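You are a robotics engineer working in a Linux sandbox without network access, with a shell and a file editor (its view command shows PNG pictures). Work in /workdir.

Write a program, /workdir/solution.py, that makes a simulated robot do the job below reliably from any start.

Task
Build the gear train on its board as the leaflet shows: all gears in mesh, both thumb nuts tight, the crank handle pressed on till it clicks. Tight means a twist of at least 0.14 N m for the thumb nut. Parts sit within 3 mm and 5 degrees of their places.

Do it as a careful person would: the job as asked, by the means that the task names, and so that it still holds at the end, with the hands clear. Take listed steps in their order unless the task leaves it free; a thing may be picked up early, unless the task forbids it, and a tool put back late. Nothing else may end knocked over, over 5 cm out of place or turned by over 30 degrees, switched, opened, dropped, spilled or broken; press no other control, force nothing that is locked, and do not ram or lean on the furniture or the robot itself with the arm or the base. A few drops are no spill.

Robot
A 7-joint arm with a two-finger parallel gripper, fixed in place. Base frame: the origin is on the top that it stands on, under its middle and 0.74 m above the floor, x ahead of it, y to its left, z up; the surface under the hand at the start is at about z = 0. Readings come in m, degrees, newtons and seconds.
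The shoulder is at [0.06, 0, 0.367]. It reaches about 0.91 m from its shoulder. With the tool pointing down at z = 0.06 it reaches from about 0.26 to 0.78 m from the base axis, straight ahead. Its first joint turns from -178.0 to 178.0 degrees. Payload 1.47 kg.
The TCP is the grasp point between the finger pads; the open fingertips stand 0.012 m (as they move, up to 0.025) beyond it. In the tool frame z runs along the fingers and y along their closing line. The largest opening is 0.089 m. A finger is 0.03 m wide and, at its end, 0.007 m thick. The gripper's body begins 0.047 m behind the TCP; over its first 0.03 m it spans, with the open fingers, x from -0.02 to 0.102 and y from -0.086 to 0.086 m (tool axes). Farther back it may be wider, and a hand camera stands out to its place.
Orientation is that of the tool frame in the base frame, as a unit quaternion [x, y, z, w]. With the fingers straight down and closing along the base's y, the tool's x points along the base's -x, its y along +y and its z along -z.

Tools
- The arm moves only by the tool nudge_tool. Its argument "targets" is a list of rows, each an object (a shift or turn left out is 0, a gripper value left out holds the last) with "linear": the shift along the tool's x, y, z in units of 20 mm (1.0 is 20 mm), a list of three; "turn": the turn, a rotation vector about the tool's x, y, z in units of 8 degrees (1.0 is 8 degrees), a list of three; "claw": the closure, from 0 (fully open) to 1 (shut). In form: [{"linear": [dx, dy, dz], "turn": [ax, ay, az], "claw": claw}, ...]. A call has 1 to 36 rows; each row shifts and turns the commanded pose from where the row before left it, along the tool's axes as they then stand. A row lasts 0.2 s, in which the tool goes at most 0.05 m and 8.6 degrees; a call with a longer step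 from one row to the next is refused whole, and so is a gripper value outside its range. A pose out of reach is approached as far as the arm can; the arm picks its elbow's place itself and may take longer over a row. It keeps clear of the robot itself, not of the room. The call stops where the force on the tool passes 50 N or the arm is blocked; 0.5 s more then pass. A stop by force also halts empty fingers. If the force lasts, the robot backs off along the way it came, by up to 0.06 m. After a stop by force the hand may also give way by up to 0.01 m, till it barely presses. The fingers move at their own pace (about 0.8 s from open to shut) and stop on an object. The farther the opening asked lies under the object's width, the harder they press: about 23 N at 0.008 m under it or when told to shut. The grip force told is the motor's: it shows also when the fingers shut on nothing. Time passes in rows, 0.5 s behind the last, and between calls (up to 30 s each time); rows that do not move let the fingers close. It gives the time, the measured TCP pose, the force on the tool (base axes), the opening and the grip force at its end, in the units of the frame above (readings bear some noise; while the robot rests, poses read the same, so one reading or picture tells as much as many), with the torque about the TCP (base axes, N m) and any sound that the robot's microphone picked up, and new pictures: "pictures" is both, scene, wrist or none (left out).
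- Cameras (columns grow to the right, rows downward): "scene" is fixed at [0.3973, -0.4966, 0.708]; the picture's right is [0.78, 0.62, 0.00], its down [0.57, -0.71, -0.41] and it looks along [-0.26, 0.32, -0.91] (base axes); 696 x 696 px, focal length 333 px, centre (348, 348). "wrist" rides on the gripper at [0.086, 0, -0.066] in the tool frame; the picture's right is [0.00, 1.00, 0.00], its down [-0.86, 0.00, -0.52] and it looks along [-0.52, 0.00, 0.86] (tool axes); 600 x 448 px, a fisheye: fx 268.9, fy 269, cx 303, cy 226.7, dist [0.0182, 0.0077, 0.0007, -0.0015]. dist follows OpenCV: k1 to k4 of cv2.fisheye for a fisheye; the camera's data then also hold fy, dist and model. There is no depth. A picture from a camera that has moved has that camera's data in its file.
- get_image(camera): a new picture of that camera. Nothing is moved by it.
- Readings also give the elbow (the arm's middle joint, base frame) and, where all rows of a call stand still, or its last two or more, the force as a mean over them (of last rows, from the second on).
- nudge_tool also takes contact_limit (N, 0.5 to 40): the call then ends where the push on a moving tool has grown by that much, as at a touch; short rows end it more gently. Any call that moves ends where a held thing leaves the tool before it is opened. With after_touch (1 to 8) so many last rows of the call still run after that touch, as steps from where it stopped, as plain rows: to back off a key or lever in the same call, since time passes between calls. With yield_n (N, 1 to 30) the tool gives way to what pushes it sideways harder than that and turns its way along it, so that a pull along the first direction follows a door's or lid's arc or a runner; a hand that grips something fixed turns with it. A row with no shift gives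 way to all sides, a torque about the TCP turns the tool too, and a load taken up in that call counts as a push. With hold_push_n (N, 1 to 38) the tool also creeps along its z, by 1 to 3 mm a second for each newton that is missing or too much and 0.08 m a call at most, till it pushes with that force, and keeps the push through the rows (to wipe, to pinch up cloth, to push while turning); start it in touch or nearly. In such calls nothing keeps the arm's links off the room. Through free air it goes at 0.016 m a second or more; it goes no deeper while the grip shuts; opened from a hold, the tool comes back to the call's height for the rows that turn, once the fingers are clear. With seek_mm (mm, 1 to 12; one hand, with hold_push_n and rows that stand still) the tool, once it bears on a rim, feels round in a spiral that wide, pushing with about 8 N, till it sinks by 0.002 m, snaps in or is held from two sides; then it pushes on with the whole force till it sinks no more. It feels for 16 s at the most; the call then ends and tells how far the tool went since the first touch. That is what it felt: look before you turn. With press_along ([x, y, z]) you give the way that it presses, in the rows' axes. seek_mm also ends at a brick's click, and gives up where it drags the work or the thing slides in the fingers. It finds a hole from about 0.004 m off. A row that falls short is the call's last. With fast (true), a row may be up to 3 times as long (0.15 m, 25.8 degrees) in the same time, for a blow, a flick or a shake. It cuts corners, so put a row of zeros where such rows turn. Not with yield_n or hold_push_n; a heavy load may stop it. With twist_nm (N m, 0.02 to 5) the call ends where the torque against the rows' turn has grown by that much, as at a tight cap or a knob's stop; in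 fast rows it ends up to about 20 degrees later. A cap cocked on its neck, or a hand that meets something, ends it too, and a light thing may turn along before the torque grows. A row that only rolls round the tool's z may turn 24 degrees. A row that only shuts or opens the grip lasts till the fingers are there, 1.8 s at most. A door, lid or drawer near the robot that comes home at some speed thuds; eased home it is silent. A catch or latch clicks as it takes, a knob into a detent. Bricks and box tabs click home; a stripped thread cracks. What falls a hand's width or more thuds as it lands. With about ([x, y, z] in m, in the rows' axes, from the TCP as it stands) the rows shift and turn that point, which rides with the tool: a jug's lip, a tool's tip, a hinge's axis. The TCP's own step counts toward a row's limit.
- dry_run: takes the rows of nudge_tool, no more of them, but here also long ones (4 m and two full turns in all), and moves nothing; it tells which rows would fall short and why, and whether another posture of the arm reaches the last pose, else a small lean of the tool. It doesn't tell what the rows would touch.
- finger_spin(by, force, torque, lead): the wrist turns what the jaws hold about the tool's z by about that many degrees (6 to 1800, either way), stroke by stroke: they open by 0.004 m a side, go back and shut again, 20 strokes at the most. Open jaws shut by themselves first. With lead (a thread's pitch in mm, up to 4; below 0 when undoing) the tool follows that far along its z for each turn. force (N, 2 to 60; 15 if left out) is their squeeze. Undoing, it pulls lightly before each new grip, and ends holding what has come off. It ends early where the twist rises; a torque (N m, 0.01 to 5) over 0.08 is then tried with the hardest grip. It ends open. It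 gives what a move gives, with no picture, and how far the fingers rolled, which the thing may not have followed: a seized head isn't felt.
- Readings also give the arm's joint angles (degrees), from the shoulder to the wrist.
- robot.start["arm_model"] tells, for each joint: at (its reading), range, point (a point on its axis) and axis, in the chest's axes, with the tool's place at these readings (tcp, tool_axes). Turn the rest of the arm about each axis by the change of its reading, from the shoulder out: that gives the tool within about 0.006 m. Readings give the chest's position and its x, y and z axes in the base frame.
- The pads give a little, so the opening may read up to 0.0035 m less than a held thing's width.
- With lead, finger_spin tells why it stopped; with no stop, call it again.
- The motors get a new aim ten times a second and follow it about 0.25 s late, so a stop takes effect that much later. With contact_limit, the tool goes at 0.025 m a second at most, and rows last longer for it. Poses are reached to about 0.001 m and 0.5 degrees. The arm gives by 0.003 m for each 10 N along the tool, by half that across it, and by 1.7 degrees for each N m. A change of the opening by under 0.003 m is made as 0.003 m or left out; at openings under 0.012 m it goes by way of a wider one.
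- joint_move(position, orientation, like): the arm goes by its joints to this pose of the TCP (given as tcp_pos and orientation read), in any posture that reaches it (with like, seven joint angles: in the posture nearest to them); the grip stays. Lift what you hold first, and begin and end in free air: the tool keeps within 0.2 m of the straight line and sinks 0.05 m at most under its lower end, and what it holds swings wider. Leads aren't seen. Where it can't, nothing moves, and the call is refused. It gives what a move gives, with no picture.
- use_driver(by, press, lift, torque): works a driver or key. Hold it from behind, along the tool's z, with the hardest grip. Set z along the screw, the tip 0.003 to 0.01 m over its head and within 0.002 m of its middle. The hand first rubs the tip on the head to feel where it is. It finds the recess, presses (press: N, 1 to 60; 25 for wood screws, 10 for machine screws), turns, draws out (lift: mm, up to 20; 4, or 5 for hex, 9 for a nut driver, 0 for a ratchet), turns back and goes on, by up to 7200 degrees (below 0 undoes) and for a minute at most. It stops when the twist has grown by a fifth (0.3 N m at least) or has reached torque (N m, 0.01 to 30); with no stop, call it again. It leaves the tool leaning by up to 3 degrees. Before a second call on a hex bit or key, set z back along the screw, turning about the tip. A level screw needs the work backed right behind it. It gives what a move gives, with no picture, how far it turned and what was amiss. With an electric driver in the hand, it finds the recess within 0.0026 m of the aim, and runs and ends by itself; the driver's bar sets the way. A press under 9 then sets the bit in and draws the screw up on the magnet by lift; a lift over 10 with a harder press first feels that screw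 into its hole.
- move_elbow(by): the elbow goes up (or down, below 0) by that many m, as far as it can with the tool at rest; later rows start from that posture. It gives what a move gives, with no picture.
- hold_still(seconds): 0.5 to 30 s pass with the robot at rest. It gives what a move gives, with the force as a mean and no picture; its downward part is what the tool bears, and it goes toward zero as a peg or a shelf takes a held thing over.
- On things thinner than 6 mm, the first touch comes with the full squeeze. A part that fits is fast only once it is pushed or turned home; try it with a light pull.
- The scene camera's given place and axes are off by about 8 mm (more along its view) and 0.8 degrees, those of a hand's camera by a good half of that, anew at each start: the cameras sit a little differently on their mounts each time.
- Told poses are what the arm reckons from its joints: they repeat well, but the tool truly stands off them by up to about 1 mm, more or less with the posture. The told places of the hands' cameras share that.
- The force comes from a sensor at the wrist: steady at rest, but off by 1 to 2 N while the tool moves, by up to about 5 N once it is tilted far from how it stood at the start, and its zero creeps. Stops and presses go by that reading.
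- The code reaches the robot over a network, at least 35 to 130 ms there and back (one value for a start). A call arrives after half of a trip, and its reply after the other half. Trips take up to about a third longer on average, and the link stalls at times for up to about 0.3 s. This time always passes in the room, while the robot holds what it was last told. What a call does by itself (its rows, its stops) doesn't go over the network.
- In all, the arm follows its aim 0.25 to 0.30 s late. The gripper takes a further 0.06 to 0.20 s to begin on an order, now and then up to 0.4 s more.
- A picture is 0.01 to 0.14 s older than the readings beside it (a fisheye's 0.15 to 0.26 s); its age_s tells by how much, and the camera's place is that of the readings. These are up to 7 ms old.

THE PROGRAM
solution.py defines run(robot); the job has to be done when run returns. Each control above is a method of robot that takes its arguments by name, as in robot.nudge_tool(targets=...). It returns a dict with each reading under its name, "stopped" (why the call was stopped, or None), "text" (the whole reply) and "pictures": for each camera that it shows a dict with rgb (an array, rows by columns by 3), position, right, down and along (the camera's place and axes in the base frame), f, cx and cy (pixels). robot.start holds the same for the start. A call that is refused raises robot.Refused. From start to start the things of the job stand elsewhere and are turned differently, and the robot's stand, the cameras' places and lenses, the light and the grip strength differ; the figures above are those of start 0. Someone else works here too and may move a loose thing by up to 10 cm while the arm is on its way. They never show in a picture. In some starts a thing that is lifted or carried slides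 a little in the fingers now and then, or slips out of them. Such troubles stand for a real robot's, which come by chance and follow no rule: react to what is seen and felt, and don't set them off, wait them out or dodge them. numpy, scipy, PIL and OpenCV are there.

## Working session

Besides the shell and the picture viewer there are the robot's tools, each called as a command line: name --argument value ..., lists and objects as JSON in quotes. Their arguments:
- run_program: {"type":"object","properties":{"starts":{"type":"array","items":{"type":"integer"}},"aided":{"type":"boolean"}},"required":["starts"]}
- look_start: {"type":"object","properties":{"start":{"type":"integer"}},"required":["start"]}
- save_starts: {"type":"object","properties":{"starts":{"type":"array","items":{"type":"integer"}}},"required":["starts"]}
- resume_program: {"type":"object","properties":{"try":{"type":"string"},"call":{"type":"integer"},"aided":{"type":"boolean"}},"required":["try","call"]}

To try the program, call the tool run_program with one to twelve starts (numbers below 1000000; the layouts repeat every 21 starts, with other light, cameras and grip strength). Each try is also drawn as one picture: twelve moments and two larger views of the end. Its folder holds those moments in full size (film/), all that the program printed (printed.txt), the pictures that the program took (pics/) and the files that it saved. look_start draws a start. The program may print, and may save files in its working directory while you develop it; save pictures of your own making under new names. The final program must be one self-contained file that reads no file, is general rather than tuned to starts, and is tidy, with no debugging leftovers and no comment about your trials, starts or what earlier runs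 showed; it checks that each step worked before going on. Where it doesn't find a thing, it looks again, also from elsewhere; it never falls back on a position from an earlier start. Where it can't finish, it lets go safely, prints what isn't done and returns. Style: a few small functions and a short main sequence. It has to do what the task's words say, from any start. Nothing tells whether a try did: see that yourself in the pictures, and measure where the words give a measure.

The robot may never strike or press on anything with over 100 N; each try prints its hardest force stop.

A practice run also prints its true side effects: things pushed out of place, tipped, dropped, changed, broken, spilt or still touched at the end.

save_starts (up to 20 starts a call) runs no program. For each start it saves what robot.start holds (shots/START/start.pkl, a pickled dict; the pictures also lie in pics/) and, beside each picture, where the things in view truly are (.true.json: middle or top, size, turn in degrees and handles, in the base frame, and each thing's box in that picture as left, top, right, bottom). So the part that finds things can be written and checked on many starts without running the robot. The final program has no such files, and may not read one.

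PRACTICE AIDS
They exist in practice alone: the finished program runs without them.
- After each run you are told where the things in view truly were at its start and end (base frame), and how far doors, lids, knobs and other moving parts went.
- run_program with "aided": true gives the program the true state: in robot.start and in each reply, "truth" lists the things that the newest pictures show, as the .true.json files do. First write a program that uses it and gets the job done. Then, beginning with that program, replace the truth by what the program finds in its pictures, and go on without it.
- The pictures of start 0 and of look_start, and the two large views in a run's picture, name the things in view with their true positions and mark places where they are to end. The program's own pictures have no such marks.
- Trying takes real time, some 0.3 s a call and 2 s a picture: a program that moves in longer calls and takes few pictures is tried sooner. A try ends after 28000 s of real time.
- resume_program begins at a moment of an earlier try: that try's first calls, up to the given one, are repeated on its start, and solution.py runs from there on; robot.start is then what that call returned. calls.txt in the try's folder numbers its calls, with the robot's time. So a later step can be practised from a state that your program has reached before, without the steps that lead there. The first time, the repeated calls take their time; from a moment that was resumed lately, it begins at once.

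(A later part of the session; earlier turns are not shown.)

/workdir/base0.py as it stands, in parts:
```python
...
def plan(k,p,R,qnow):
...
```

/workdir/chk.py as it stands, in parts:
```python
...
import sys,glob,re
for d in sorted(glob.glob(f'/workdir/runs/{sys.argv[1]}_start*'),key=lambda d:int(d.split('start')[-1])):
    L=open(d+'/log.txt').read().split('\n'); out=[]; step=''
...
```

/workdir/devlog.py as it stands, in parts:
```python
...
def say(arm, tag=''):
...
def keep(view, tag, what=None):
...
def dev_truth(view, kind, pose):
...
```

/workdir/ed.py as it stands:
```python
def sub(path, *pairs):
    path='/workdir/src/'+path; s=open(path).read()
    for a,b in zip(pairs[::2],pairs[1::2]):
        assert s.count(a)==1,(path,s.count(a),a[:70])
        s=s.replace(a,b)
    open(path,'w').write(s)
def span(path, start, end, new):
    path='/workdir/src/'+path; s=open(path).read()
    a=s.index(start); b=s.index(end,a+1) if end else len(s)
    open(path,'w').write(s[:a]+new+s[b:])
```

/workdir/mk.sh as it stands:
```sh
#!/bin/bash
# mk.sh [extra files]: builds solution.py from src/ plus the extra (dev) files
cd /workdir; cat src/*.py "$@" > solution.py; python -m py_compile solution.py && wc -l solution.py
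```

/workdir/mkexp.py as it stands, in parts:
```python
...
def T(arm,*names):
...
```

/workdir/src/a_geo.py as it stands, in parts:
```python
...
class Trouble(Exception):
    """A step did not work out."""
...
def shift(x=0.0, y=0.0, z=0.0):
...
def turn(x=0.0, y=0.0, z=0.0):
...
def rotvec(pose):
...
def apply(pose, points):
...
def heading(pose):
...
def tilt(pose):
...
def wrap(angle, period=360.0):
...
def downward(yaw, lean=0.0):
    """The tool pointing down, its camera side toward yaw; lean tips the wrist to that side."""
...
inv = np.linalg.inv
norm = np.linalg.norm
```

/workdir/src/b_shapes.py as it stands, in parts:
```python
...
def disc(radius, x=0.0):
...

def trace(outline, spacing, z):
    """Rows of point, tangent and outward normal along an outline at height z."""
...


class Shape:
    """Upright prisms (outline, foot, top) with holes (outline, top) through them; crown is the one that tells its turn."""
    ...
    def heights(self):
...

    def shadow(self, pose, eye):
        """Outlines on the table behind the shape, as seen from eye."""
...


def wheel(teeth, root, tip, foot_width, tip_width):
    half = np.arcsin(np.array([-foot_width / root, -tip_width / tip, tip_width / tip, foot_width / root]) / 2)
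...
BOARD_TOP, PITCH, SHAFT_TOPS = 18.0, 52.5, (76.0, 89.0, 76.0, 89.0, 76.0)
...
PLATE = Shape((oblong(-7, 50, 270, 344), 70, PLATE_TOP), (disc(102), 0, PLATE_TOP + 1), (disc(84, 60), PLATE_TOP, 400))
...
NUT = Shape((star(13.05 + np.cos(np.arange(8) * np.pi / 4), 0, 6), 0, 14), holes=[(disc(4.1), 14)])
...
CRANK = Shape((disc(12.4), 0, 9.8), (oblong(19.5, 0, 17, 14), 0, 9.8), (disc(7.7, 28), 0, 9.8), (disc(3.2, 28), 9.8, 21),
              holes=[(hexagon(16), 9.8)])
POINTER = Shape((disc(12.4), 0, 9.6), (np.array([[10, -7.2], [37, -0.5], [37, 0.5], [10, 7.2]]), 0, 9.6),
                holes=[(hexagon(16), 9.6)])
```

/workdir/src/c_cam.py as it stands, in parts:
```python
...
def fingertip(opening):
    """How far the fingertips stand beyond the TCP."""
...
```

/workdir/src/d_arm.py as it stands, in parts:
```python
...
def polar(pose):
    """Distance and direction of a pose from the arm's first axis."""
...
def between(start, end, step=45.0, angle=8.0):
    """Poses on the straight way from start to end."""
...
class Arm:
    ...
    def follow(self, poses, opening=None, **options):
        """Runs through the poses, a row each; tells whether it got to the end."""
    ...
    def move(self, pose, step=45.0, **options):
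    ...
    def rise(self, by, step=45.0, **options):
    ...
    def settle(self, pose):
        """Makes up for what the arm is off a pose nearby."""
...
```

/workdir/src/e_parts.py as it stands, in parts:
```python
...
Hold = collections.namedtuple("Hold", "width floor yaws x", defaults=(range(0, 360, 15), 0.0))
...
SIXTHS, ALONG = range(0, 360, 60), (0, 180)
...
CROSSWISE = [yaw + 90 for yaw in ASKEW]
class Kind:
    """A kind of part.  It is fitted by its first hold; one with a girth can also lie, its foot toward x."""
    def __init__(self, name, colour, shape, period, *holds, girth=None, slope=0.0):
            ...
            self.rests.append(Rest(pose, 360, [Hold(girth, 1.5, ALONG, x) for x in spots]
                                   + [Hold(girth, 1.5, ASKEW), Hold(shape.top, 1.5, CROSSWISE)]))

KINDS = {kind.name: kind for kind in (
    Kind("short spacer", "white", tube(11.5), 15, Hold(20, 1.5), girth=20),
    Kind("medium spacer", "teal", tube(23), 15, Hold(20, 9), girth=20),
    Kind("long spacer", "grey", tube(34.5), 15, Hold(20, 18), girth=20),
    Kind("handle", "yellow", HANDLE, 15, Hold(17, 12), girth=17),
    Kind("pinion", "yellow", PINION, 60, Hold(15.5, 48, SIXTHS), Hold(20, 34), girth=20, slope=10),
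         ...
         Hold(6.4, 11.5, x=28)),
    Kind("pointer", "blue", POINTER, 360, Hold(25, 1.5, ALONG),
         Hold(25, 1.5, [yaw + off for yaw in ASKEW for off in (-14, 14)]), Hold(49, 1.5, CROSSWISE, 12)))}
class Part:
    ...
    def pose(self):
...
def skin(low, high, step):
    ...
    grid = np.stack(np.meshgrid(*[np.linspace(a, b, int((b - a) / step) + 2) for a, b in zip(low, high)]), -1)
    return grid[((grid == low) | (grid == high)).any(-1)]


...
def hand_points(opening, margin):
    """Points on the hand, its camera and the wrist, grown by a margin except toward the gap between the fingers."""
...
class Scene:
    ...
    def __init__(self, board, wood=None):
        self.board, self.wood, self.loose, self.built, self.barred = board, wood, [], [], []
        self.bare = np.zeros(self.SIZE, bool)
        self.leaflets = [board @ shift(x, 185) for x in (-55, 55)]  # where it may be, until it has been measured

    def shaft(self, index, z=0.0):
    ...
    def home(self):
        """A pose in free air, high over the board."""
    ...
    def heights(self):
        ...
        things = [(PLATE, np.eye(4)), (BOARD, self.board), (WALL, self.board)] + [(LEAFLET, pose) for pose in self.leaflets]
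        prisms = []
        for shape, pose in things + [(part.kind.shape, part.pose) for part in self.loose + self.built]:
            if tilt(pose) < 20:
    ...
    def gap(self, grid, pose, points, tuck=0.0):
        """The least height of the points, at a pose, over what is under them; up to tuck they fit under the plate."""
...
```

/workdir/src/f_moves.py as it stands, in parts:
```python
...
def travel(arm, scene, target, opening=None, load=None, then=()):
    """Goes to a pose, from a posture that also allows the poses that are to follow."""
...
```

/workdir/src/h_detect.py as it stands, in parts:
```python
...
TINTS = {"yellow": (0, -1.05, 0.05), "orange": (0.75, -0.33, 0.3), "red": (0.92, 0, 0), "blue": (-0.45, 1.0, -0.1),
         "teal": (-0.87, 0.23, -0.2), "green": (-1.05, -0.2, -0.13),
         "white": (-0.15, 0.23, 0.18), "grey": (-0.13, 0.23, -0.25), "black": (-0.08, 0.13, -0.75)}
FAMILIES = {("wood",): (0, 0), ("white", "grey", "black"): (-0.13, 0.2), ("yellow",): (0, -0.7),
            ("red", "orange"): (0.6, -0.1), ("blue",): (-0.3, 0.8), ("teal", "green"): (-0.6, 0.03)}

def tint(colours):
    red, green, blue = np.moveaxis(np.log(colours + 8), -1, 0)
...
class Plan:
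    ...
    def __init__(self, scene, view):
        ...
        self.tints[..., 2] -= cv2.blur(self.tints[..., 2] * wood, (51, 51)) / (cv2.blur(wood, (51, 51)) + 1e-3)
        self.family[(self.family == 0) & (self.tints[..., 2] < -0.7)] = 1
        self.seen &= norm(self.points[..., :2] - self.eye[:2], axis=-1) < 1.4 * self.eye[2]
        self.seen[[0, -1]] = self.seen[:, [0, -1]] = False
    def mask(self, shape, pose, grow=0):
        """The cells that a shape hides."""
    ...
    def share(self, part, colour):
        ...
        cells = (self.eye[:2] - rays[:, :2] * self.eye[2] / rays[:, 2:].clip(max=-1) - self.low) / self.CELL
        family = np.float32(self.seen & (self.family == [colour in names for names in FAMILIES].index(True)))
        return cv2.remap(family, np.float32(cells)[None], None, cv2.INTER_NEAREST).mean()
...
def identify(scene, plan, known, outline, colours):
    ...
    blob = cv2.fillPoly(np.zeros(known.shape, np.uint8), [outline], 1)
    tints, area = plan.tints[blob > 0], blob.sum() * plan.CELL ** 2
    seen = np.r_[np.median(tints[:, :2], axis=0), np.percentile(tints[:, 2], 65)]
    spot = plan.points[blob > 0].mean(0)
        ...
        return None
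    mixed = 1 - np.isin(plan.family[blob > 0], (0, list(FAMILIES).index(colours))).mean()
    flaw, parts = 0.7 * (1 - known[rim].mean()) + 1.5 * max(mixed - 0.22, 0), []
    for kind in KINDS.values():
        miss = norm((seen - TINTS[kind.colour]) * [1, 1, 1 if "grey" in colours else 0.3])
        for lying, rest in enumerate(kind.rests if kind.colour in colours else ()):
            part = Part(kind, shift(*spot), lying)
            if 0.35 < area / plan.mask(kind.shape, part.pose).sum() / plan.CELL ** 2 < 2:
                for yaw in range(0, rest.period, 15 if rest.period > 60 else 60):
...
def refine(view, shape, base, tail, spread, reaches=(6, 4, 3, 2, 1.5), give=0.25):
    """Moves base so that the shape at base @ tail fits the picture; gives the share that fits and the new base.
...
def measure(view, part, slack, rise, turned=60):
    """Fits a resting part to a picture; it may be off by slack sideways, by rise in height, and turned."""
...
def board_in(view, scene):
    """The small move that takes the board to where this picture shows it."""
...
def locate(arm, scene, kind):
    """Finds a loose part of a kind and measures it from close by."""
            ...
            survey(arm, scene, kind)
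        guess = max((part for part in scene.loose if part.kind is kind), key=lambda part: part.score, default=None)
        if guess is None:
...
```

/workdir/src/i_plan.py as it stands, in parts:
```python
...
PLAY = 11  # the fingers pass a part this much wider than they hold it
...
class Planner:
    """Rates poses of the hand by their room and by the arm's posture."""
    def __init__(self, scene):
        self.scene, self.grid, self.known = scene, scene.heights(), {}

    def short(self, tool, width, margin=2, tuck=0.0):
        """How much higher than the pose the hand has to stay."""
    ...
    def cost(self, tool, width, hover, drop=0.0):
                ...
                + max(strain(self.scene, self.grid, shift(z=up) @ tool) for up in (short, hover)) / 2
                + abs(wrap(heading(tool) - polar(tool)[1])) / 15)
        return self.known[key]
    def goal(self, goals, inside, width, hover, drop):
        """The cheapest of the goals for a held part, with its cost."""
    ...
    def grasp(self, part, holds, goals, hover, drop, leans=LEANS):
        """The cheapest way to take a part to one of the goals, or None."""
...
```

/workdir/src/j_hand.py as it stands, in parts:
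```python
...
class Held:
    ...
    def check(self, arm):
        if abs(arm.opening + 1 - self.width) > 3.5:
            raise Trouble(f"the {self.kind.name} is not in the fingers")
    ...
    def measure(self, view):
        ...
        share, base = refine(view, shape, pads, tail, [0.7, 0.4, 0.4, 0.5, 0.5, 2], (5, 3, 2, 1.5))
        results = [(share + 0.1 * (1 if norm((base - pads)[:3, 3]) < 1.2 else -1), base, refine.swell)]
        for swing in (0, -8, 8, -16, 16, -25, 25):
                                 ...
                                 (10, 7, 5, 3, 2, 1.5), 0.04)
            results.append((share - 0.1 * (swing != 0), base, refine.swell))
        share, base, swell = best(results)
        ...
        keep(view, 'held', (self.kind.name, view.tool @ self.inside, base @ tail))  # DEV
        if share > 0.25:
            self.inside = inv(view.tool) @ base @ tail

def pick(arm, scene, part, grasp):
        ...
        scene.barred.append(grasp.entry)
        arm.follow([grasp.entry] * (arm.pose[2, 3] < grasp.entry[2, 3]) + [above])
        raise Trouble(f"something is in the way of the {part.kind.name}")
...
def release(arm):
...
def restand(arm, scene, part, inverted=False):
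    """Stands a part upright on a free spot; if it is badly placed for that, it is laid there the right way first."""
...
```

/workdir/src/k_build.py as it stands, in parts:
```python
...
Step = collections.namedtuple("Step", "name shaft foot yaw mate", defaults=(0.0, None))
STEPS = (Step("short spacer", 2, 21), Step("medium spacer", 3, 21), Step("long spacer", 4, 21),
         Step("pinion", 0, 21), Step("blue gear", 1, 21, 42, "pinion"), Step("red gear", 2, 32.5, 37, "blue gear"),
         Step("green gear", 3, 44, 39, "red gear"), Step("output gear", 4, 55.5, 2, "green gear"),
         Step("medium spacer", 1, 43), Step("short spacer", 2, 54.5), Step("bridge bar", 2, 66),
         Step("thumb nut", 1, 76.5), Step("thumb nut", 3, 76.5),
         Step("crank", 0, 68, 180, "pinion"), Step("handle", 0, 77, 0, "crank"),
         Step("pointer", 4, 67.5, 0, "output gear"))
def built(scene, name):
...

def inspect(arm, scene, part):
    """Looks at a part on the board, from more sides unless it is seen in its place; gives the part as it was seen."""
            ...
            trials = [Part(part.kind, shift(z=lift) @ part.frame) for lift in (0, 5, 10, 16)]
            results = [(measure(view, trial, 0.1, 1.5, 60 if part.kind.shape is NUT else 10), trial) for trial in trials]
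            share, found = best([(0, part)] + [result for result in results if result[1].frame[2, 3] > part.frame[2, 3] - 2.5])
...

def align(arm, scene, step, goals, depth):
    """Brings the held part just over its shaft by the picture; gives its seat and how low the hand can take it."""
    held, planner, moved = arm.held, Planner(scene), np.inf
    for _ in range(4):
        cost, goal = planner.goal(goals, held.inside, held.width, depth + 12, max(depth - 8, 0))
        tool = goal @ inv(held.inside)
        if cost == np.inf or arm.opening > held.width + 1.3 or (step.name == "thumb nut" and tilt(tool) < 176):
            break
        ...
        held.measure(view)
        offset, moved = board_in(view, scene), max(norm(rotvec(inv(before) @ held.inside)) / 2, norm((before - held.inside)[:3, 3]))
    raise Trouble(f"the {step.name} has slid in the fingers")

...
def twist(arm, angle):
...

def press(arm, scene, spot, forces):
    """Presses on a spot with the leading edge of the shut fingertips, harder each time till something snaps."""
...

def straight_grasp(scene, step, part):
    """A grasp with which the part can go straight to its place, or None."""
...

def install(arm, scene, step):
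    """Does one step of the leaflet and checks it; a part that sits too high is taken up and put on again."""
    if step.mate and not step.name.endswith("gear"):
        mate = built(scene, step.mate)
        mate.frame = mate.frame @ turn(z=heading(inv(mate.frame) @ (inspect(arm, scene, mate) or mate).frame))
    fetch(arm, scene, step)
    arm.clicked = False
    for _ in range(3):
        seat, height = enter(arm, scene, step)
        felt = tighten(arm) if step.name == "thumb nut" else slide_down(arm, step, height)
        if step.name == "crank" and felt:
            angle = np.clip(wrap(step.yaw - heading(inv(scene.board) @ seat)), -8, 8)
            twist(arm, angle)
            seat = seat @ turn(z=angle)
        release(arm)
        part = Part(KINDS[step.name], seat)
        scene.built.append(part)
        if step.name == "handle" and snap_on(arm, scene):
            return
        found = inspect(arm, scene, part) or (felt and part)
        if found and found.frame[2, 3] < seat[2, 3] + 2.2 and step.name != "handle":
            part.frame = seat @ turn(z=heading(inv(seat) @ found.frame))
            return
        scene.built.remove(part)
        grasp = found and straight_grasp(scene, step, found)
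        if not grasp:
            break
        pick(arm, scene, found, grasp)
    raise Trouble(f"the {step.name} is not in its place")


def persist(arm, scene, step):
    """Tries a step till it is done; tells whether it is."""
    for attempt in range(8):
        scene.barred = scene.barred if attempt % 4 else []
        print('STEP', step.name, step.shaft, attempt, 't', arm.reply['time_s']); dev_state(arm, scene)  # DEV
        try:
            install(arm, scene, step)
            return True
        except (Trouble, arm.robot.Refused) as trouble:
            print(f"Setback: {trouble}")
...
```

```bash
cd /workdir
cat > /tmp/e1.py <<'EOF'
import sys; sys.path.insert(0,'/workdir')
from ed import *
# 1
sub('j_hand.py', "arm.follow([grasp.entry] * (arm.pose[2, 3] < grasp.entry[2, 3]) + [above])",
    "arm.follow([grasp.entry, above] if arm.pose[2, 3] < grasp.entry[2, 3] else [above])")
# 2
span('b_shapes.py', "    def shadow(self, pose, eye):", "def wheel(", '''    def corners(self, pose):
        """The corners of each prism, at a pose."""
        return [apply(pose, np.vstack([np.insert(outline, 2, z, axis=1) for z in (foot, top)]))
                for outline, foot, top in self.solids]

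    def shadow(self, pose, eye):
        """Outlines on the table behind the shape, as seen from eye."""
        return [hull(eye[:2] + (points - eye)[:, :2] * eye[2] / np.maximum(eye[2] - points[:, 2:], 20))
                for points in self.corners(pose)]


''')
sub('b_shapes.py', "def trace(outline, spacing, z):", '''def hull(points):
    return cv2.convexHull(np.float32(points[:, :2]))[:, 0]


def trace(outline, spacing, z):''')
span('e_parts.py', "        prisms = []\n", "        return grid\n", '''        things += [(part.kind.shape, part.pose) for part in self.loose + self.built]
        prisms = [points for shape, pose in things for points in shape.corners(pose)]
        for points in sorted(prisms, key=lambda points: points[:, 2].max()):
            cells = np.round((hull(points) - self.LOW) / self.CELL * 16).astype(np.int32)
            cv2.fillConvexPoly(grid, cells, points[:, 2].max(), shift=4)
''')
sub('e_parts.py', "Hold(shape.top, 1.5, CROSSWISE)]))", "Hold(shape.top + 0.4 * slope, 1.5, CROSSWISE)]))")
# 3
sub('k_build.py', "arm.opening > held.width + 1.3", "arm.opening > held.width + 1.0")
sub('j_hand.py', "results = [(share + 0.1 * (1 if norm((base - pads)[:3, 3]) < 1.2 else -1), base, refine.swell)]",
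    "results = [(share - 0.2 * (norm((base - pads)[:3, 3]) > 1.2), base, refine.swell)]",
    "results.append((share - 0.1 * (swing != 0), base, refine.swell))", "results.append((share - (0.1 if swing else 0.06), base, refine.swell))",
    "if share > 0.25:\n            self.inside", "if share > 0.2:\n            self.inside")
sub('h_detect.py', "if 0.35 < area / plan.mask(kind.shape, part.pose).sum() / plan.CELL ** 2 < 2:",
    "if 0.35 * plan.mask(kind.shape, part.pose).sum() < blob.sum() < 2 * plan.mask(kind.shape, part.pose).sum():",
    "    tints, area = plan.tints[blob > 0], blob.sum() * plan.CELL ** 2\n", "    tints = plan.tints[blob > 0]\n")
EOF
python /tmp/e1.py && cat dev.py mkexp.py e6.py tplan.py theld.py chk.py f.sh; ls runs | tail -30
```

```text
"""development helpers: loads the src files into this namespace"""
import glob, json, pickle, time, sys, os
for _f in sorted(glob.glob('/workdir/src/*.py')):
    exec(compile(open(_f).read(), _f, 'exec'))
from PIL import Image, ImageDraw
np.set_printoptions(precision=2, suppress=True, linewidth=170)
def loadpic(path):
    d=json.load(open(path.replace('.png','.json')))
    d['rgb']=np.array(Image.open(path).convert('RGB'))
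    return d
def loadview(path,mount=np.zeros(6)):
    d=loadpic(path)
    if 'tcp' in d:
        tool=shift(*np.multiply(d['tcp'],1000)); tool[:3,:3]=Rotation.from_quat(d['quat']).as_matrix(); g=d.get('grip',0.0888)*1000
    else: tool,g=None,0
    v=View(d,mount,tool,g); v.truth=d.get('truth'); return v
def overlay(view,items,centre=None,half=80,scale=4,label=''):
    """items: (shape,pose)"""
    if centre is None: centre=view.project(apply(items[0][1],items[0][0].middle))
    x0,y0=int(centre[0]-half),int(centre[1]-half)
    im=Image.fromarray(np.asarray(view.lens['rgb'])).crop((x0,y0,x0+2*half,y0+2*half)).resize((2*half*scale,2*half*scale),Image.BICUBIC)
    d=ImageDraw.Draw(im)
    for s,p in items:
        pts,_=s.edges(apply(inv(p),view.pose[:3,3])); w=apply(p,pts); w=w[view.shows(w)]
        for u,v in (view.project(w)-[x0,y0]+0.5)*scale: d.rectangle([u-.5,v-.5,u+.5,v+.5],fill='magenta')
    d.text((3,3),label,fill='white')
    return im
def tile(ims,out,cols=4):
    w=max(i.width for i in ims);h=max(i.height for i in ims); im=Image.new('RGB',(w*cols,h*((len(ims)+cols-1)//cols)))
    for i,p in enumerate(ims): im.paste(p,(i%cols*w,i//cols*h))
    im.save(out)
exec(open('/workdir/devtruth.py').read())
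RUNS=['009_start2','009_start14','012_start12','013_start18','013_start1','013_start6','013_start7','013_start15','013_start20']
def runviews(r,pat='x_[cs]*.png'):
    out=[]
    for p in sorted(glob.glob(f'/workdir/runs/{r}/{pat}')):
        v=loadview(p); d=json.load(open(p.replace('.png','.json')))
        if 'pose' in d: v.pose=np.array(d['pose'])
        v.name=os.path.basename(p)[2:-4]; out.append(v)
    return out
def starttruth(s):
    s=int(str(s).split('start')[-1])%21
    return true_parts(json.load(open(f'/workdir/shots/{s}/pics/000_scene.true.json'))['things'])
def load_state(f):
    s=pickle.load(open(f,'rb')); sc=Scene(s['board'],s['wood']); sc.bare=np.unpackbits(s['bare'])[:sc.bare.size].reshape(sc.SIZE).astype(bool)
    sc.loose=[Part(KINDS[n],f,l,c) for n,f,l,c in s['loose']]; sc.built=[Part(KINDS[n],f) for n,f in s['built']]; sc.leaflets=s.get('leaflets',[sc.board@shift(16,222)]); return sc
# mkexp.py state.pkl body.py : solution.py = src + devlog + embedded state + body (defines exp(arm,scene))
import sys,pickle,base64,zlib,glob
s=open(sys.argv[1],'rb').read()
src=''.join(open(f).read() for f in sorted(glob.glob('/workdir/src/*.py')))+open('/workdir/devlog.py').read()
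src+='''
import pickle,base64,zlib
_S=pickle.loads(zlib.decompress(base64.b64decode(%r)))
def T(arm,*names):
    arm.look()
    th=_robot.last_truth; th=th['things'] if isinstance(th,dict) else th
    print('   TRUTH',[(t['name'],t['centre'],t['yaw'],t['tilt'],t['foot_top_z']) for t in th if any(n in t['name'] for n in names)])
def run(robot):
    dev_start(robot)
    import sys; sys.stdout=_out
    s=_S; arm=Arm(robot); arm.mount=s['mount']
    sc=Scene(s['board'],s['wood']); sc.bare=np.unpackbits(s['bare'])[:sc.bare.size].reshape(sc.SIZE).astype(bool)
    sc.loose=[Part(KINDS[n],f,l,c) for n,f,l,c in s['loose']]; sc.built=[Part(KINDS[n],f) for n,f in s['built']]; sc.leaflets=s['leaflets']
    sys.stdout=open('log.txt','w',buffering=1)
    try: exp(arm,sc)
    finally: sys.stdout=_out
'''%base64.b64encode(zlib.compress(s))
open('/workdir/solution.py','w').write(src+open(sys.argv[2]).read())
def exp(arm,scene):
    for step in STEPS[len(scene.built):]:
        for attempt in range(3):
            print('STEP', step.name, step.shaft, attempt, 't', arm.reply['time_s']); dev_state(arm, scene)
            try:
                install(arm, scene, step); T(arm,'crank','pointer'); break
            except Trouble as trouble:
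                print('TROUBLE', trouble); say(arm, '   ')
                let_go(arm, scene)
    travel(arm, scene, scene.home()); T(arm,'crank','pointer','nut')
exec(open('/workdir/dev.py').read())
import io, contextlib
B=pickle.load(open('/workdir/boards.pkl','rb'))
LEAF={}
if os.path.exists('/workdir/leaflets.pkl'): LEAF=pickle.load(open('/workdir/leaflets.pkl','rb'))
def scene_of(s):
    if s in LEAF: board,leaf=LEAF[s]
    else:
        b=B[s]; board=shift(b[0]*1000,b[1]*1000)@turn(z=b[2]); leaf=board@shift(0,222)
    sc=Scene(board); sc.leaflets=[leaf]; sc.loose=starttruth(s)
    x,y=np.meshgrid(np.arange(sc.SIZE[1])*2.+sc.LOW[0],np.arange(sc.SIZE[0])*2.+sc.LOW[1])
    q=apply(inv(board),np.dstack([x,y,0*x])); sc.bare=(abs(q[...,0])<560)&(q[...,1]>-300)&(q[...,1]<330)&(x>-40)
    return sc
if __name__=='__main__':
  print(B[0])
  for s in map(int,sys.argv[1:]) if sys.argv[1:] else range(21):
    sc=scene_of(s); out=[]
    def pick(arm,scene,part,grasp): out.append('lean%d roll%d w%g'%(180-tilt(grasp.tool),wrap(heading(grasp.tool)-polar(grasp.tool)[1]),grasp.width))
    def set_down(arm,scene,frames,lying=False): out.append('relay' if lying else 'stand')
    res=[]
    for step in STEPS:
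        part=[p for p in sc.loose if p.kind.name==step.name][0]; out.clear()
        f=io.StringIO()
        with contextlib.redirect_stdout(f):
            g=not part.lying and straight_grasp(sc,step,part)
            if not g:
                try: restand(None,sc,part)
                except Trouble: out.append('FAIL')
        c=int(f.getvalue().strip().split('\n')[-1].split()[2])
        if not g or c>45: res.append('%s@r%d c%d %s'%(step.name,polar(part.frame)[0],c,' '.join(out) if not g else 'straight lean%d roll%d'%(180-tilt(g.tool),wrap(heading(g.tool)-polar(g.tool)[1]))))
        sc.loose.remove(part); sc.built.append(Part(part.kind,seats(sc,step)[0][0]))
    print(s,'*'*(s in LEAF),' | '.join(res),flush=True)
__name__='x'
exec(open('/workdir/ov.py').read())
import re, io, contextlib
def say(*a): pass
def keep(*a): pass
def dev_truth(*a): return ''
cases=[]
for run in sorted(os.listdir('runs')):
    if run<'016' or not os.path.exists(f'runs/{run}/log.txt'): continue
    L=open(f'runs/{run}/log.txt').read().split('\n')
    for a,b in zip(L,L[1:]):
        m=re.search(r'in hand.*TRUE-fit \[([^]]*)\] tilt (\d+)',a)
        if m and '_held' in b: cases.append((run,int(re.search(r'x_(\d+)',b).group(1)),np.array(m.group(1).split(),float),int(m.group(2))))
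cases=[c for c in cases if not sys.argv[1:] or c[0][:3] in sys.argv[1:]]
W={k.name:k.rests[0].holds[0].width for k in KINDS.values()}
R=[]
for run,n,T,tl in cases:
    v=kept(run,n); kind,prior,fit_=v.what
    true=apply(inv(v.tool)@fit_,kind.shape.middle)+T
    h=Held(kind,inv(v.tool)@prior,W[kind.name])
    with contextlib.redirect_stdout(io.StringIO()): h.measure(v)
    e=true-apply(h.inside,kind.shape.middle); moved=true-apply(inv(v.tool)@prior,kind.shape.middle)
    R.append(e)
    if norm(e-T)>0.3 or norm(e[[0,2]])>1.3: print(run,n,kind.name,'moved',moved.round(1),'old',T,'new',e.round(1),'tilt',tl,round(tilt(v.tool@h.inside)))
R=np.array(R); print(len(R),'mean',R.mean(0),'rms',np.sqrt((R**2).mean(0)),'old rms',np.sqrt(np.mean([c[2]**2 for c in cases],0)))
"""chk.py RUN : one line per start with setbacks"""
import sys,glob,re
for d in sorted(glob.glob(f'/workdir/runs/{sys.argv[1]}_start*'),key=lambda d:int(d.split('start')[-1])):
    L=open(d+'/log.txt').read().split('\n'); out=[]; step=''
    for l in L:
        if l.startswith('STEP'): step=l
        if l.startswith(('Setback','Not done','The gear')): out.append(('[%s] '%step[5:] if l[0]=='S' else '')+l.replace('Setback: ','')[:60])
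    print(d.split('/')[-1],' | '.join(out)[:900])
#!/bin/bash
# f.sh run from to : compact log without the routine lines
W=${W:-210} ./lg.sh "$@" | grep -v 'grasp cost 200\|^ elbow\| board ' | sed -E 's/stopped in row ([0-9]+): the force on the tool.*/TOUCH\1/; s/ (score|share) / /g; s/ TRUE-fit/ T/'
010_start8
011_start8
012_start12
012_start18
013_start1
013_start15
013_start18
013_start20
013_start6
013_start7
014_start2
015_start2
015_start8
016_start0
016_start2
017_start2
018_start2
019_start2
020_start0
020_start14
020_start3
020_start6
021_start1
021_start10
021_start14
021_start15
021_start18
021_start3
021_start6
021_start7
```

```bash
cd /workdir && cat > /tmp/e2.py <<'EOF'
import sys; sys.path.insert(0,'/workdir')
from ed import *
sub('b_shapes.py', "POINTER = Shape(", '''WINDER = Shape(*CRANK.solids[:3], (disc(8.25, 28), 10, 35.6), holes=CRANK.holes)  # the crank with its handle on
POINTER = Shape(''')
sub('e_parts.py', '''    Kind("pointer",''', '''    Kind("crank with handle", "red", WINDER, 360, Hold(25, 1.5, ALONG), Hold(17, 22, x=28)),
    Kind("pointer",''',
 "        self.bare = np.zeros(self.SIZE, bool)\n", "        self.bare, self.handle_on = np.zeros(self.SIZE, bool), False\n")
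sub('h_detect.py', "def tint(colours):", '''def family_of(colour):
    return [colour in colours for colours in FAMILIES].index(True)


def tint(colours):''',
"        self.family[(self.family == 0) & (self.tints[..., 2] < -0.7)] = 1\n",
'''        self.family[(self.family == 0) & (self.tints[..., 2] < -0.7)] = family_of("black")
        if scene.handle_on:  # the handle counts as a piece of the crank
            yellow = self.family == family_of("yellow")
            self.family[yellow], self.tints[yellow] = family_of("red"), TINTS["red"]
''',
"(self.family == [colour in names for names in FAMILIES].index(True))", "(self.family == family_of(colour))",
"(0, list(FAMILIES).index(colours))", "(0, family_of(colours[0]))",
'''    for kind in KINDS.values():
        miss''', '''    for kind in KINDS.values():
        if kind.colour not in colours or kind.shape is (CRANK if scene.handle_on else WINDER):
            continue
        miss''',
"enumerate(kind.rests if kind.colour in colours else ())", "enumerate(kind.rests)",
"guess = max((part for part in scene.loose if part.kind is kind), key=lambda part: part.score, default=None)",
'''guess = max((part for part in scene.loose if part.kind is kind), default=None,
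                    key=lambda part: min(part.score, 0.5) - polar(part.frame)[0] / 1e4)''')
span('k_build.py', '''         Step("crank", 0, 68''', "def inspect(", '''         Step("handle", None, 9.8), Step("crank with handle", 0, 68, 180, "pinion"),
         Step("pointer", 4, 67.5, 0, "output gear"))


def seats(scene, step):
    """The poses that the part may end in, and how far above them it starts to go on."""
    if step.name == "handle":
        return [step.mate.frame @ shift(28, 0, step.foot) @ turn(z=yaw) for yaw in range(0, 360, 15)], 12
    yaw, top = step.yaw, SHAFT_TOPS[1 if step.name == "bridge bar" else step.shaft]
    if step.mate:
        turned = heading(inv(scene.board) @ step.mate.pose)
        if step.name.endswith("gear"):
            yaw += wrap(6 - 0.4 * turned - yaw, 12)
        else:
            yaw, top = yaw + wrap(turned - yaw, 60), 79.5
    return [scene.shaft(step.shaft, step.foot) @ turn(z=yaw + more)
            for more in range(0, 360, KINDS[step.name].rests[0].period)], top - step.foot


''')
sub('k_build.py', "def inspect(arm, scene, part):", "def inspect(arm, scene, part, turned=10):",
 "60 if part.kind.shape is NUT else 10", "turned",
 "def align(arm, scene, step, goals, depth):", '''def crank_in(view, crank):
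    """The small move that takes the loose crank to where this picture shows it."""
    seen = Part(crank.kind, crank.frame)
    share = measure(view, seen, 1.5, 0.2)
    print('    crank', round(share, 2), (inv(crank.frame) @ seen.frame @ shift(28))[:3, 3] - [28, 0, 0], dev_truth(view, crank.kind, seen.pose)); keep(view, 'crank', seen)  # DEV
    if share < 0.3:
        raise Trouble("the crank is no longer where it was")
    return seen.frame @ inv(crank.frame)


def align(arm, scene, step, goals, depth):''',
 '''    for _ in range(4):
        cost, goal''', '''    if step.name == "handle":  # the camera has to see the crank
        goals = [goal for goal in goals if abs(wrap(heading(goal @ inv(held.inside)) - heading(step.mate.frame))) > 80]
    for _ in range(4):
        cost, goal''',
 "        offset, moved = board_in(view, scene), max(norm(rotvec(inv(before) @ held.inside)) / 2, norm((before - held.inside)[:3, 3]))\n",
 '''        offset = crank_in(view, step.mate) if step.name == "handle" else board_in(view, scene)
        moved = max(norm(rotvec(inv(before) @ held.inside)) / 2, norm((before - held.inside)[:3, 3]))
''')
span('k_build.py', "def press(arm, scene, spot, forces):", "def straight_grasp(", "")
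span('k_build.py', "def install(", "def persist(", '''def install(arm, scene, step):
    """Puts a part on the board and checks it; one that sits too high is taken up and put on again."""
    mate = next((part for part in scene.built if part.kind.name == step.mate), None)
    step = step._replace(mate=mate)
    if mate and not step.name.endswith("gear"):
        mate.frame = mate.frame @ turn(z=heading(inv(mate.frame) @ (inspect(arm, scene, mate, 60) or mate).frame))
    fetch(arm, scene, step)
    for _ in range(3):
        seat, height = enter(arm, scene, step)
        felt = tighten(arm) if step.name == "thumb nut" else slide_down(arm, step, height)
        if step.name == "crank with handle" and felt:
            angle = np.clip(wrap(step.yaw - heading(inv(scene.board) @ seat)), -8, 8)
            twist(arm, angle)
            seat = seat @ turn(z=angle)
        release(arm)
        part = Part(KINDS[step.name], seat)
        scene.built.append(part)
        found = inspect(arm, scene, part, 60 if step.name == "thumb nut" else 10) or (felt and part)
        if found and found.frame[2, 3] < seat[2, 3] + 2.2:
            part.frame = seat @ turn(z=heading(inv(seat) @ found.frame))
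            return
        scene.built.remove(part)
        grasp = found and straight_grasp(scene, step, found)
        if not grasp:
            break
        pick(arm, scene, found, grasp)
    raise Trouble(f"the {step.name} is not in its place")


def pressing_pose(arm, scene, name):
    """Finds the crank and the pose of the shut fingers just over its pin; it is moved where there is no room for that."""
    for _ in range(3):
        crank = locate(arm, scene, KINDS[name])
        top = crank.frame @ shift(28, 0, WINDER.top + 6 + fingertip(0))
        cost, tool = Planner(scene).goal([top @ downward(yaw) for yaw in range(105, 256, 15)], np.eye(4), 17, 30, 0)
        print('    pressing cost', cost)  # DEV
        if cost < 25:
            return crank, tool
        restand(arm, scene, crank)
    raise Trouble("there is no room round the crank")


def snap_on(arm, scene, step):
    """Sets the handle on the crank's pin, with the table to back the crank, and presses it till it clicks."""
    if not scene.handle_on:
        crank = pressing_pose(arm, scene, "crank")[0]
        step = step._replace(mate=crank)
        fetch(arm, scene, step)
        arm.clicked = False
        slide_down(arm, step, enter(arm, scene, step)[1] + 2)
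        release(arm)
        scene.loose = [part for part in scene.loose if part.kind is not crank.kind]
        scene.loose.append(Part(KINDS["crank with handle"], crank.frame, score=0.6))
        scene.handle_on = True
    try:
        tool = pressing_pose(arm, scene, "crank with handle")[1]
    except Trouble:
        scene.handle_on = arm.clicked
        raise
    travel(arm, scene, shift(z=8) @ tool, 0, then=between(tool, shift(z=-10) @ tool))
    for force in (24, 32, 40):
        if not arm.clicked:
            arm.settle(tool)
            arm.rise(-22, 0.7, contact_limit=force)
            say(arm, '    pressed %d' % force)  # DEV
            arm.move(tool, 2)
    if not arm.clicked:
        raise Trouble("the handle does not click")


''')
sub('k_build.py', "            install(arm, scene, step)\n", '''            (snap_on if step.name == "handle" else install)(arm, scene, step)\n''')
# 5
sub('i_plan.py', '''        self.scene, self.grid, self.known = scene, scene.heights(), {}
''', '''        self.scene, self.grid, self.known = scene, scene.heights(), {}
        self.robot = np.where(np.isin(self.grid, [top for _, _, top in PLATE.solids]), self.grid, -99)
''', '''                + abs(wrap(heading(tool) - polar(tool)[1])) / 15)''', '''                + 40 * (polar(tool)[0] < 330 and self.scene.gap(self.robot, tool, hand_points(round(width + PLAY), 17)) < 15)
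                + abs(wrap(heading(tool) - polar(tool)[1])) / 15)''')
EOF
python /tmp/e2.py && ./mk.sh devlog.py && ls runs/021_start3/state* runs/021_start1/state* | tr '\n' ' '; grep STEP runs/021_start3/log.txt | tail -6; grep -n . runs/021_start3/calls.txt | sed -n '1,3p'
```

```text
1504 solution.py
runs/021_start1/state_0124.pkl runs/021_start1/state_0167.pkl runs/021_start1/state_0210.pkl runs/021_start1/state_0248.pkl runs/021_start1/state_0286.pkl runs/021_start1/state_0330.pkl runs/021_start1/state_0371.pkl runs/021_start1/state_0390.pkl runs/021_start1/state_0446.pkl runs/021_start1/state_0486.pkl runs/021_start1/state_0528.pkl runs/021_start1/state_0563.pkl runs/021_start1/state_0603.pkl runs/021_start1/state_0793.pkl runs/021_start1/state_0981.pkl runs/021_start1/state_1030.pkl runs/021_start1/state_1138.pkl runs/021_start3/state_0123.pkl runs/021_start3/state_0164.pkl runs/021_start3/state_0225.pkl runs/021_start3/state_0242.pkl runs/021_start3/state_0294.pkl runs/021_start3/state_0333.pkl runs/021_start3/state_0378.pkl runs/021_start3/state_0422.pkl runs/021_start3/state_0466.pkl runs/021_start3/state_0507.pkl runs/021_start3/state_0615.pkl runs/021_start3/state_0653.pkl runs/021_start3/state_0690.pkl runs/021_start3/state_0729.pkl runs/021_start3/state_0918.pkl runs/021_start3/state_1127.pkl runs/021_start3/state_1170.pkl runs/021_start3/state_1352.pkl STEP bridge bar 2 0 t 690.1
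STEP thumb nut 1 0 t 729.1
STEP thumb nut 3 0 t 918.0
STEP crank 0 0 t 1127.7
STEP handle 0 0 t 1170.7
STEP pointer 4 0 t 1352.1
1:1 0.4 s dry_run
2:2 3.5 s nudge_tool
3:3 4.8 s move_elbow
```

```bash
cd /workdir && cat > e7.py <<'EOF'
def exp(arm,scene):
    for step in STEPS[len(scene.built):]:
        if not persist(arm,scene,step): break
        T(arm,'crank','pointer','handle')
    travel(arm, scene, scene.home(),89); T(arm,'crank','pointer','nut')
EOF
python mkexp.py runs/021_start3/state_1127.pkl e7.py; grep -n ' 1127\.\| 112[0-9]\.' runs/021_start3/calls.txt; grep ' 98[01]\.' runs/021_start1/calls.txt; cat lg.sh
```

```text
503:503 1120.3 s finger_spin
504:504 1121.1 s nudge_tool
505:505 1122.6 s nudge_tool
506:506 1122.7 s dry_run
507:507 1125.7 s nudge_tool
508:508 1126.7 s move_elbow
509:509 1127.7 s nudge_tool
510:510 1128.5 s dry_run
424 980.4 s nudge_tool
425 981.4 s nudge_tool
#!/bin/bash
# lg.sh run [from-pattern] [to-pattern]: compact log
sed -E 's/ e \[[^]]*\] \[[^]]*\]//; s/ T \[[^]]*\]//; s/\| mean force: \[[^]]*\]( \/)?//; s/ +/ /g; s/\[ /[/g; s/ \]/]/g' runs/$1/log.txt | awk '/^ -> /{printf " %s",$2; next}{printf "\n%s",$0}' | sed -n "/${2:-.}/,/${3:-\$^}/p" | cut -c1-${W:-190}
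```

resume_program --try "021_start3" --call 509 --aided true

```text
start 3: the program ran to its end; ended at 1444 s after 190 calls; force stops 0; side effects: none; picture: runs/022_start3/film.png
truly, at the start (base frame, m): drive pinion middle [0.339, -0.072, 0.029], turned 83.0 degrees; double gear middle [0.398, 0.202, 0.011], turned 44.0 degrees; double gear middle [0.2, 0.056, 0.011], turned -48.0 degrees; double gear middle [0.263, 0.213, 0.011], turned 10.0 degrees; output gear middle [0.39, 0.053, 0.012], turned -93.0 degrees; short spacer middle [0.238, -0.455, 0.006], turned 3.0 degrees; short spacer middle [0.213, -0.402, 0.006], turned -77.0 degrees; medium spacer middle [0.312, -0.729, 0.012], turned 134.0 degrees; medium spacer middle [0.372, -0.497, 0.012], turned 54.0 degrees; long spacer middle [0.033, -0.233, 0.017], turned -22.0 degrees; bridge bar middle [0.345, -0.356, 0.005], turned 42.0 degrees; hand crank middle [0.313, -0.503, 0.011], turned 119.0 degrees; output pointer middle [0.052, -0.461, 0.005], turned 156.0 degrees; thumb nut middle [0.311, -0.148, 0.007], turned -131.0 degrees; thumb nut middle [0.207, -0.597, 0.007], turned -115.0 degrees; crank handle middle [0.42, -0.654, 0.009], turned -141.0 degrees
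truly, at the end (base frame, m): drive pinion middle [0.21, -0.095, 0.05], turned 30.0 degrees; double gear middle [0.21, -0.147, 0.032], turned -48.0 degrees; double gear middle [0.21, -0.2, 0.043], turned -113.0 degrees; double gear middle [0.21, -0.252, 0.055], turned -111.0 degrees; output gear middle [0.21, -0.305, 0.067], turned 153.0 degrees; medium spacer middle [0.21, -0.147, 0.055], turned 160.0 degrees; bridge bar middle [0.21, -0.2, 0.071], turned 90.0 degrees; hand crank middle [0.21, -0.083, 0.079], turned 90.0 degrees; output pointer middle [0.21, -0.317, 0.073], turned -87.0 degrees; thumb nut middle [0.21, -0.147, 0.084], turned -148.0 degrees; thumb nut middle [0.21, -0.253, 0.084], turned -148.0 degrees; crank handle middle [0.21, -0.065, 0.09], turned 103.0 degrees; gear train leaflet middle [0.521, -0.243, 0.133], turned -89.0 degrees
```

```bash
cd /workdir && W=260 ./f.sh 022_start3 | head -80
```

```text
STEP handle None 0 t 1127.7
 located crank 0 0.84 0.88 [313.85 -503.27 10.49] 118.65100803918023 x_001_near
 pressing cost 0.17376146507646884
 located handle 1 0.79 0.85 [420.85 -653.59 8.5] 38.06687823324557 x_002_near x_003_hole
 hole 0 1.0110866
 grasp cost 79 (60, 71, 17)
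 grasp cost 80 (60, 101, 17)
 grasp cost 82 (60, 131, 17)
 grasp cost 82 (30, -20, 17)
 grasp cost 81 (30, 9, 17)
 grasp cost 83 (30, 38, 17)
 grasp cost 85 (30, 67, 17)
 grasp cost 87 (30, 97, 17)
 grasp cost 93 (30, 128, 17)
 grasp cost 76 (60, 40, 17)
 grasp cost 55 (10, -1, 25.7)
 gripped t 1157.3 p [421.1 -653.2 29.5] F [0.2, 0.5, 0.8] w 27.9 28.1 q [-56, 79, -11, 43, 13, 49, -3] 
Setback: the handle is not in the fingers
 t 1158.6 p [418.8 -654.1 40.5] F [0.2, 0.5, 0.0] w 28.4 18.9 q [-57, 77, -10, 46, 13, 49, -4] | 
 lowered to 0.0, left 8.3 t 1162.7 p [419. -653.9 29.3] F [-0.1, 0.3, 1.1] w 27.9 27.6 q [-57, 78, -10, 44, 13, 48, -4] | TOUCH17
STEP handle None 1 t 1165.3
 located crank 0 0.83 0.86 [313.71 -503.23 10.48] 118.6391213270651 x_004_near
 pressing cost 0.17468409311051783
 located handle 1 0.78 0.84 [416.85 -651.24 8.51] 38.234239050898076 x_005_near x_006_hole
 hole 0 0.9758521
 grasp cost 79 (60, 71, 17)
 grasp cost 80 (60, 101, 17)
 grasp cost 82 (60, 131, 17)
 grasp cost 82 (30, -20, 17)
 grasp cost 81 (30, 9, 17)
 grasp cost 83 (30, 38, 17)
 grasp cost 85 (30, 67, 17)
 grasp cost 87 (30, 97, 17)
 grasp cost 93 (30, 128, 17)
 grasp cost 76 (60, 40, 17)
 grasp cost 55 (10, -1, 25.7)
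 gripped t 1193.1 p [416.4 -650.8 28.6] F [0.0, 0.6, 0.3] w 27.5 28.1 q [-57, 77, -10, 48, 12, 47, -4] 
 lowered to 8.2, left 1.0 t 1202.0 p [230.9 -446.9 29.3] F [-0.1, 0.6, 0.2] w 27.5 27.7 q [-62, 35, -4, 132, 22, 3, -17] | 
 located handle 1 0.83 0.87 [230.61 -446.86 8.5] 27.82733019616408 x_007_near x_008_hole
 hole 0 0.9538249
 grasp cost 72 (35, 95, 17)
 gripped t 1224.5 p [246.1 -438.8 31.4] F [0.5, 0.4, -0.6] w 16.7 27.7 q [-46, 41, -11, 118, -49, 38, -39] 
Setback: the handle is not in the fingers
 t 1229.6 p [314.7 -384.9 81.4] F [-0.6, 1.0, -0.6] w 0.0 22.9 q [-15, 31, -32, 135, -103, 23, 116] | stopped in row 15: the held thing left the tool; the commanded pose is now the measured one
STEP handle None 2 t 1229.6
 unwind [-14.8 30.8 -31.9 134.7 -103.1 23.3 116.5] True
 located crank 0 0.84 0.85 [314.07 -502.81 10.49] 118.56772303481804 x_009_near
 pressing cost 0.2602845249124196
 located handle 1 0.79 0.78 [283.85 -431.04 8.5] 157.31280721699306 x_010_near x_011_hole
 hole 0 0.4212477
 grasp cost 65 (25, 40, 17)
 gripped t 1265.4 p [295.3 -436.4 31.8] F [0.6, 0.3, 0.1] w 16.7 28.3 q [-53, 48, -4, 98, -13, 56, -25] 
 lowered to 1.9, left 0.3 t 1274.7 p [168.4 -447.3 27.9] F [-1.2, 1.8, 0.0] w 16.7 27.8 q [-126, 74, 18, 131, -57, -59, -32] | 
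 located handle 0 0.74 0.81 [184.49 -464.01 12.85] 0.0 x_012_near
 hole 25.7 0.9912544
 grasp cost 0 (0, 0, 17)
 gripped t 1292.7 p [184.6 -464.3 37.5] F [0.3, 0.8, 0.8] w 16.7 27.8 q [-80, 35, 5, 124, -7, 22, 5] 
 in hand [0.63 0.58 0.53 0.62 0.51 0.53 0.34 0.26] [-0.18 0.14 -0.04] [-0.08 0.11 0.] swell -0.13 T [-0.4 1.6 -0.4] tilt 0/0 x_013_held
 crank 0.84 [-0.29 0.12 -0.01] T [-0.6 1. -0.5] tilt 0/0 x_014_crank
 lowered to 13.8, left -0.1 t 1303.7 p [307.1 -489.2 51.1] F [0.4, 0.6, 0.4] w 16.7 28.1 q [-70, 42, 7, 108, -9, 32, 4] | 
 lowered to 15.8, left -2.1 t 1303.7 p [307.1 -489.2 51.1] F [0.4, 0.6, 0.4] w 16.7 28.1 q [-70, 42, 7, 108, -9, 32, 4] | 
 lowered to 11.8, left -0.6 t 1304.7 p [307.2 -489.2 48.6] F [0.5, 0.6, 0.4] w 16.7 27.6 q [-70, 42, 7, 108, -9, 32, 4] | 
 located crank with handle 0 0.82 0.85 [314.07 -502.46 17.8] 118.97945734649568 x_015_near
 pressing cost 0.3118733740598363
 HEARD 'snap' t 1321.0 p [308.8 -492.1 61.] F [0.0, 1.2, 2.5] w 0.0 22.4 q [-71, 40, 8, 108, -9, 31, 4] | heard: snap / TOUCH29
 pressed 24 t 1321.0 p [308.8 -492.1 61.] F [0.0, 1.2, 2.5] w 0.0 22.4 q [-71, 40, 8, 108, -9, 31, 4] | heard: snap / TOUCH29
 TRUTH [('hand crank', [0.315, -0.506, 0.011], 118.0, 0, [0.0, 0.022]), ('output pointer', [0.052, -0.461, 0.005], 156.0, 0, [0.0, 0.01]), ('crank handle', [0.307, -0.492, 0.023], 131.0, 0, [0.01, 0.036])]
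STEP crank with handle 0 0 t 1323.4
 inspected pinion 0.58 [-0.08 0.17 0.58] yaw 58.9 T [0.3 -1.6 0.5] tilt 0/0 x_016_seat
 located crank with handle 0 0.82 0.81 [315.85 -505.76 17.8] 118.27875866860298 x_017_near
 grasp cost 19 (15, 1, 25)
 gripped t 1347.1 p [321.8 -516.6 30.] F [0.5, 0.5, 0.4] w 24.4 28.0 q [-70, 58, 9, 78, -10, 60, 4] 
 in hand [0.71 0.66 0.61 0.62 0.6 0.61 0.33 0.25] [0.24 0.13 0.16] [-0.1 0.25 0.09] swell -0.12 T [2.1 0.2 5.7] tilt 0/0 x_018_held
 lowered to 71.5, left 0.4 t 1359.6 p [210.6 -95.2 102.1] F [0.6, 0.3, 0.4] w 24.4 27.7 q [-54, -15, 18, 177, 34, 31, 23] | 
 lowered to 72.0, left -0.1 t 1359.6 p [210.6 -95.2 102.1] F [0.6, 0.3, 0.4] w 24.4 27.7 q [-54, -15, 18, 177, 34, 31, 23] | 
 lowered to 68.0, left 0.3 t 1361.0 p [210.8 -95.2 98.5] F [0.6, 0.3, 0.4] w 24.4 28.1 q [-54, -13, 18, 177, 35, 30, 22] | 
 inspected crank with handle 0.53 [0.07 -0.02 1.] yaw 176.8 T [1.5 -0.8 7.7] tilt 4/0 x_019_seat
 TRUTH [('hand crank', [0.21, -0.083, 0.079], 90.0, 4, [0.066, 0.092]), ('output pointer', [0.052, -0.461, 0.005], 156.0, 0, [0.0, 0.01]), ('crank handle', [0.21, -0.065, 0.09], 103.0, 4, [0.076, 0.104])]
STEP pointer 4 0 t 1372.8
 inspected output gear 0.71 [-0.66 0.07 0.2] yaw 3.0 T [-0.7 -0.2 -0.2] tilt 0/0 x_020_seat
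```

```bash
cd /workdir
python - <<'EOF'
import sys; sys.path.insert(0,'/workdir')
from ed import *
sub('j_hand.py', "if abs(arm.opening + 1 - self.width) > 3.5:", "if abs(arm.opening - self.width) > 4.5:")
EOF
./mk.sh devlog.py
```

```text
1504 solution.py
```

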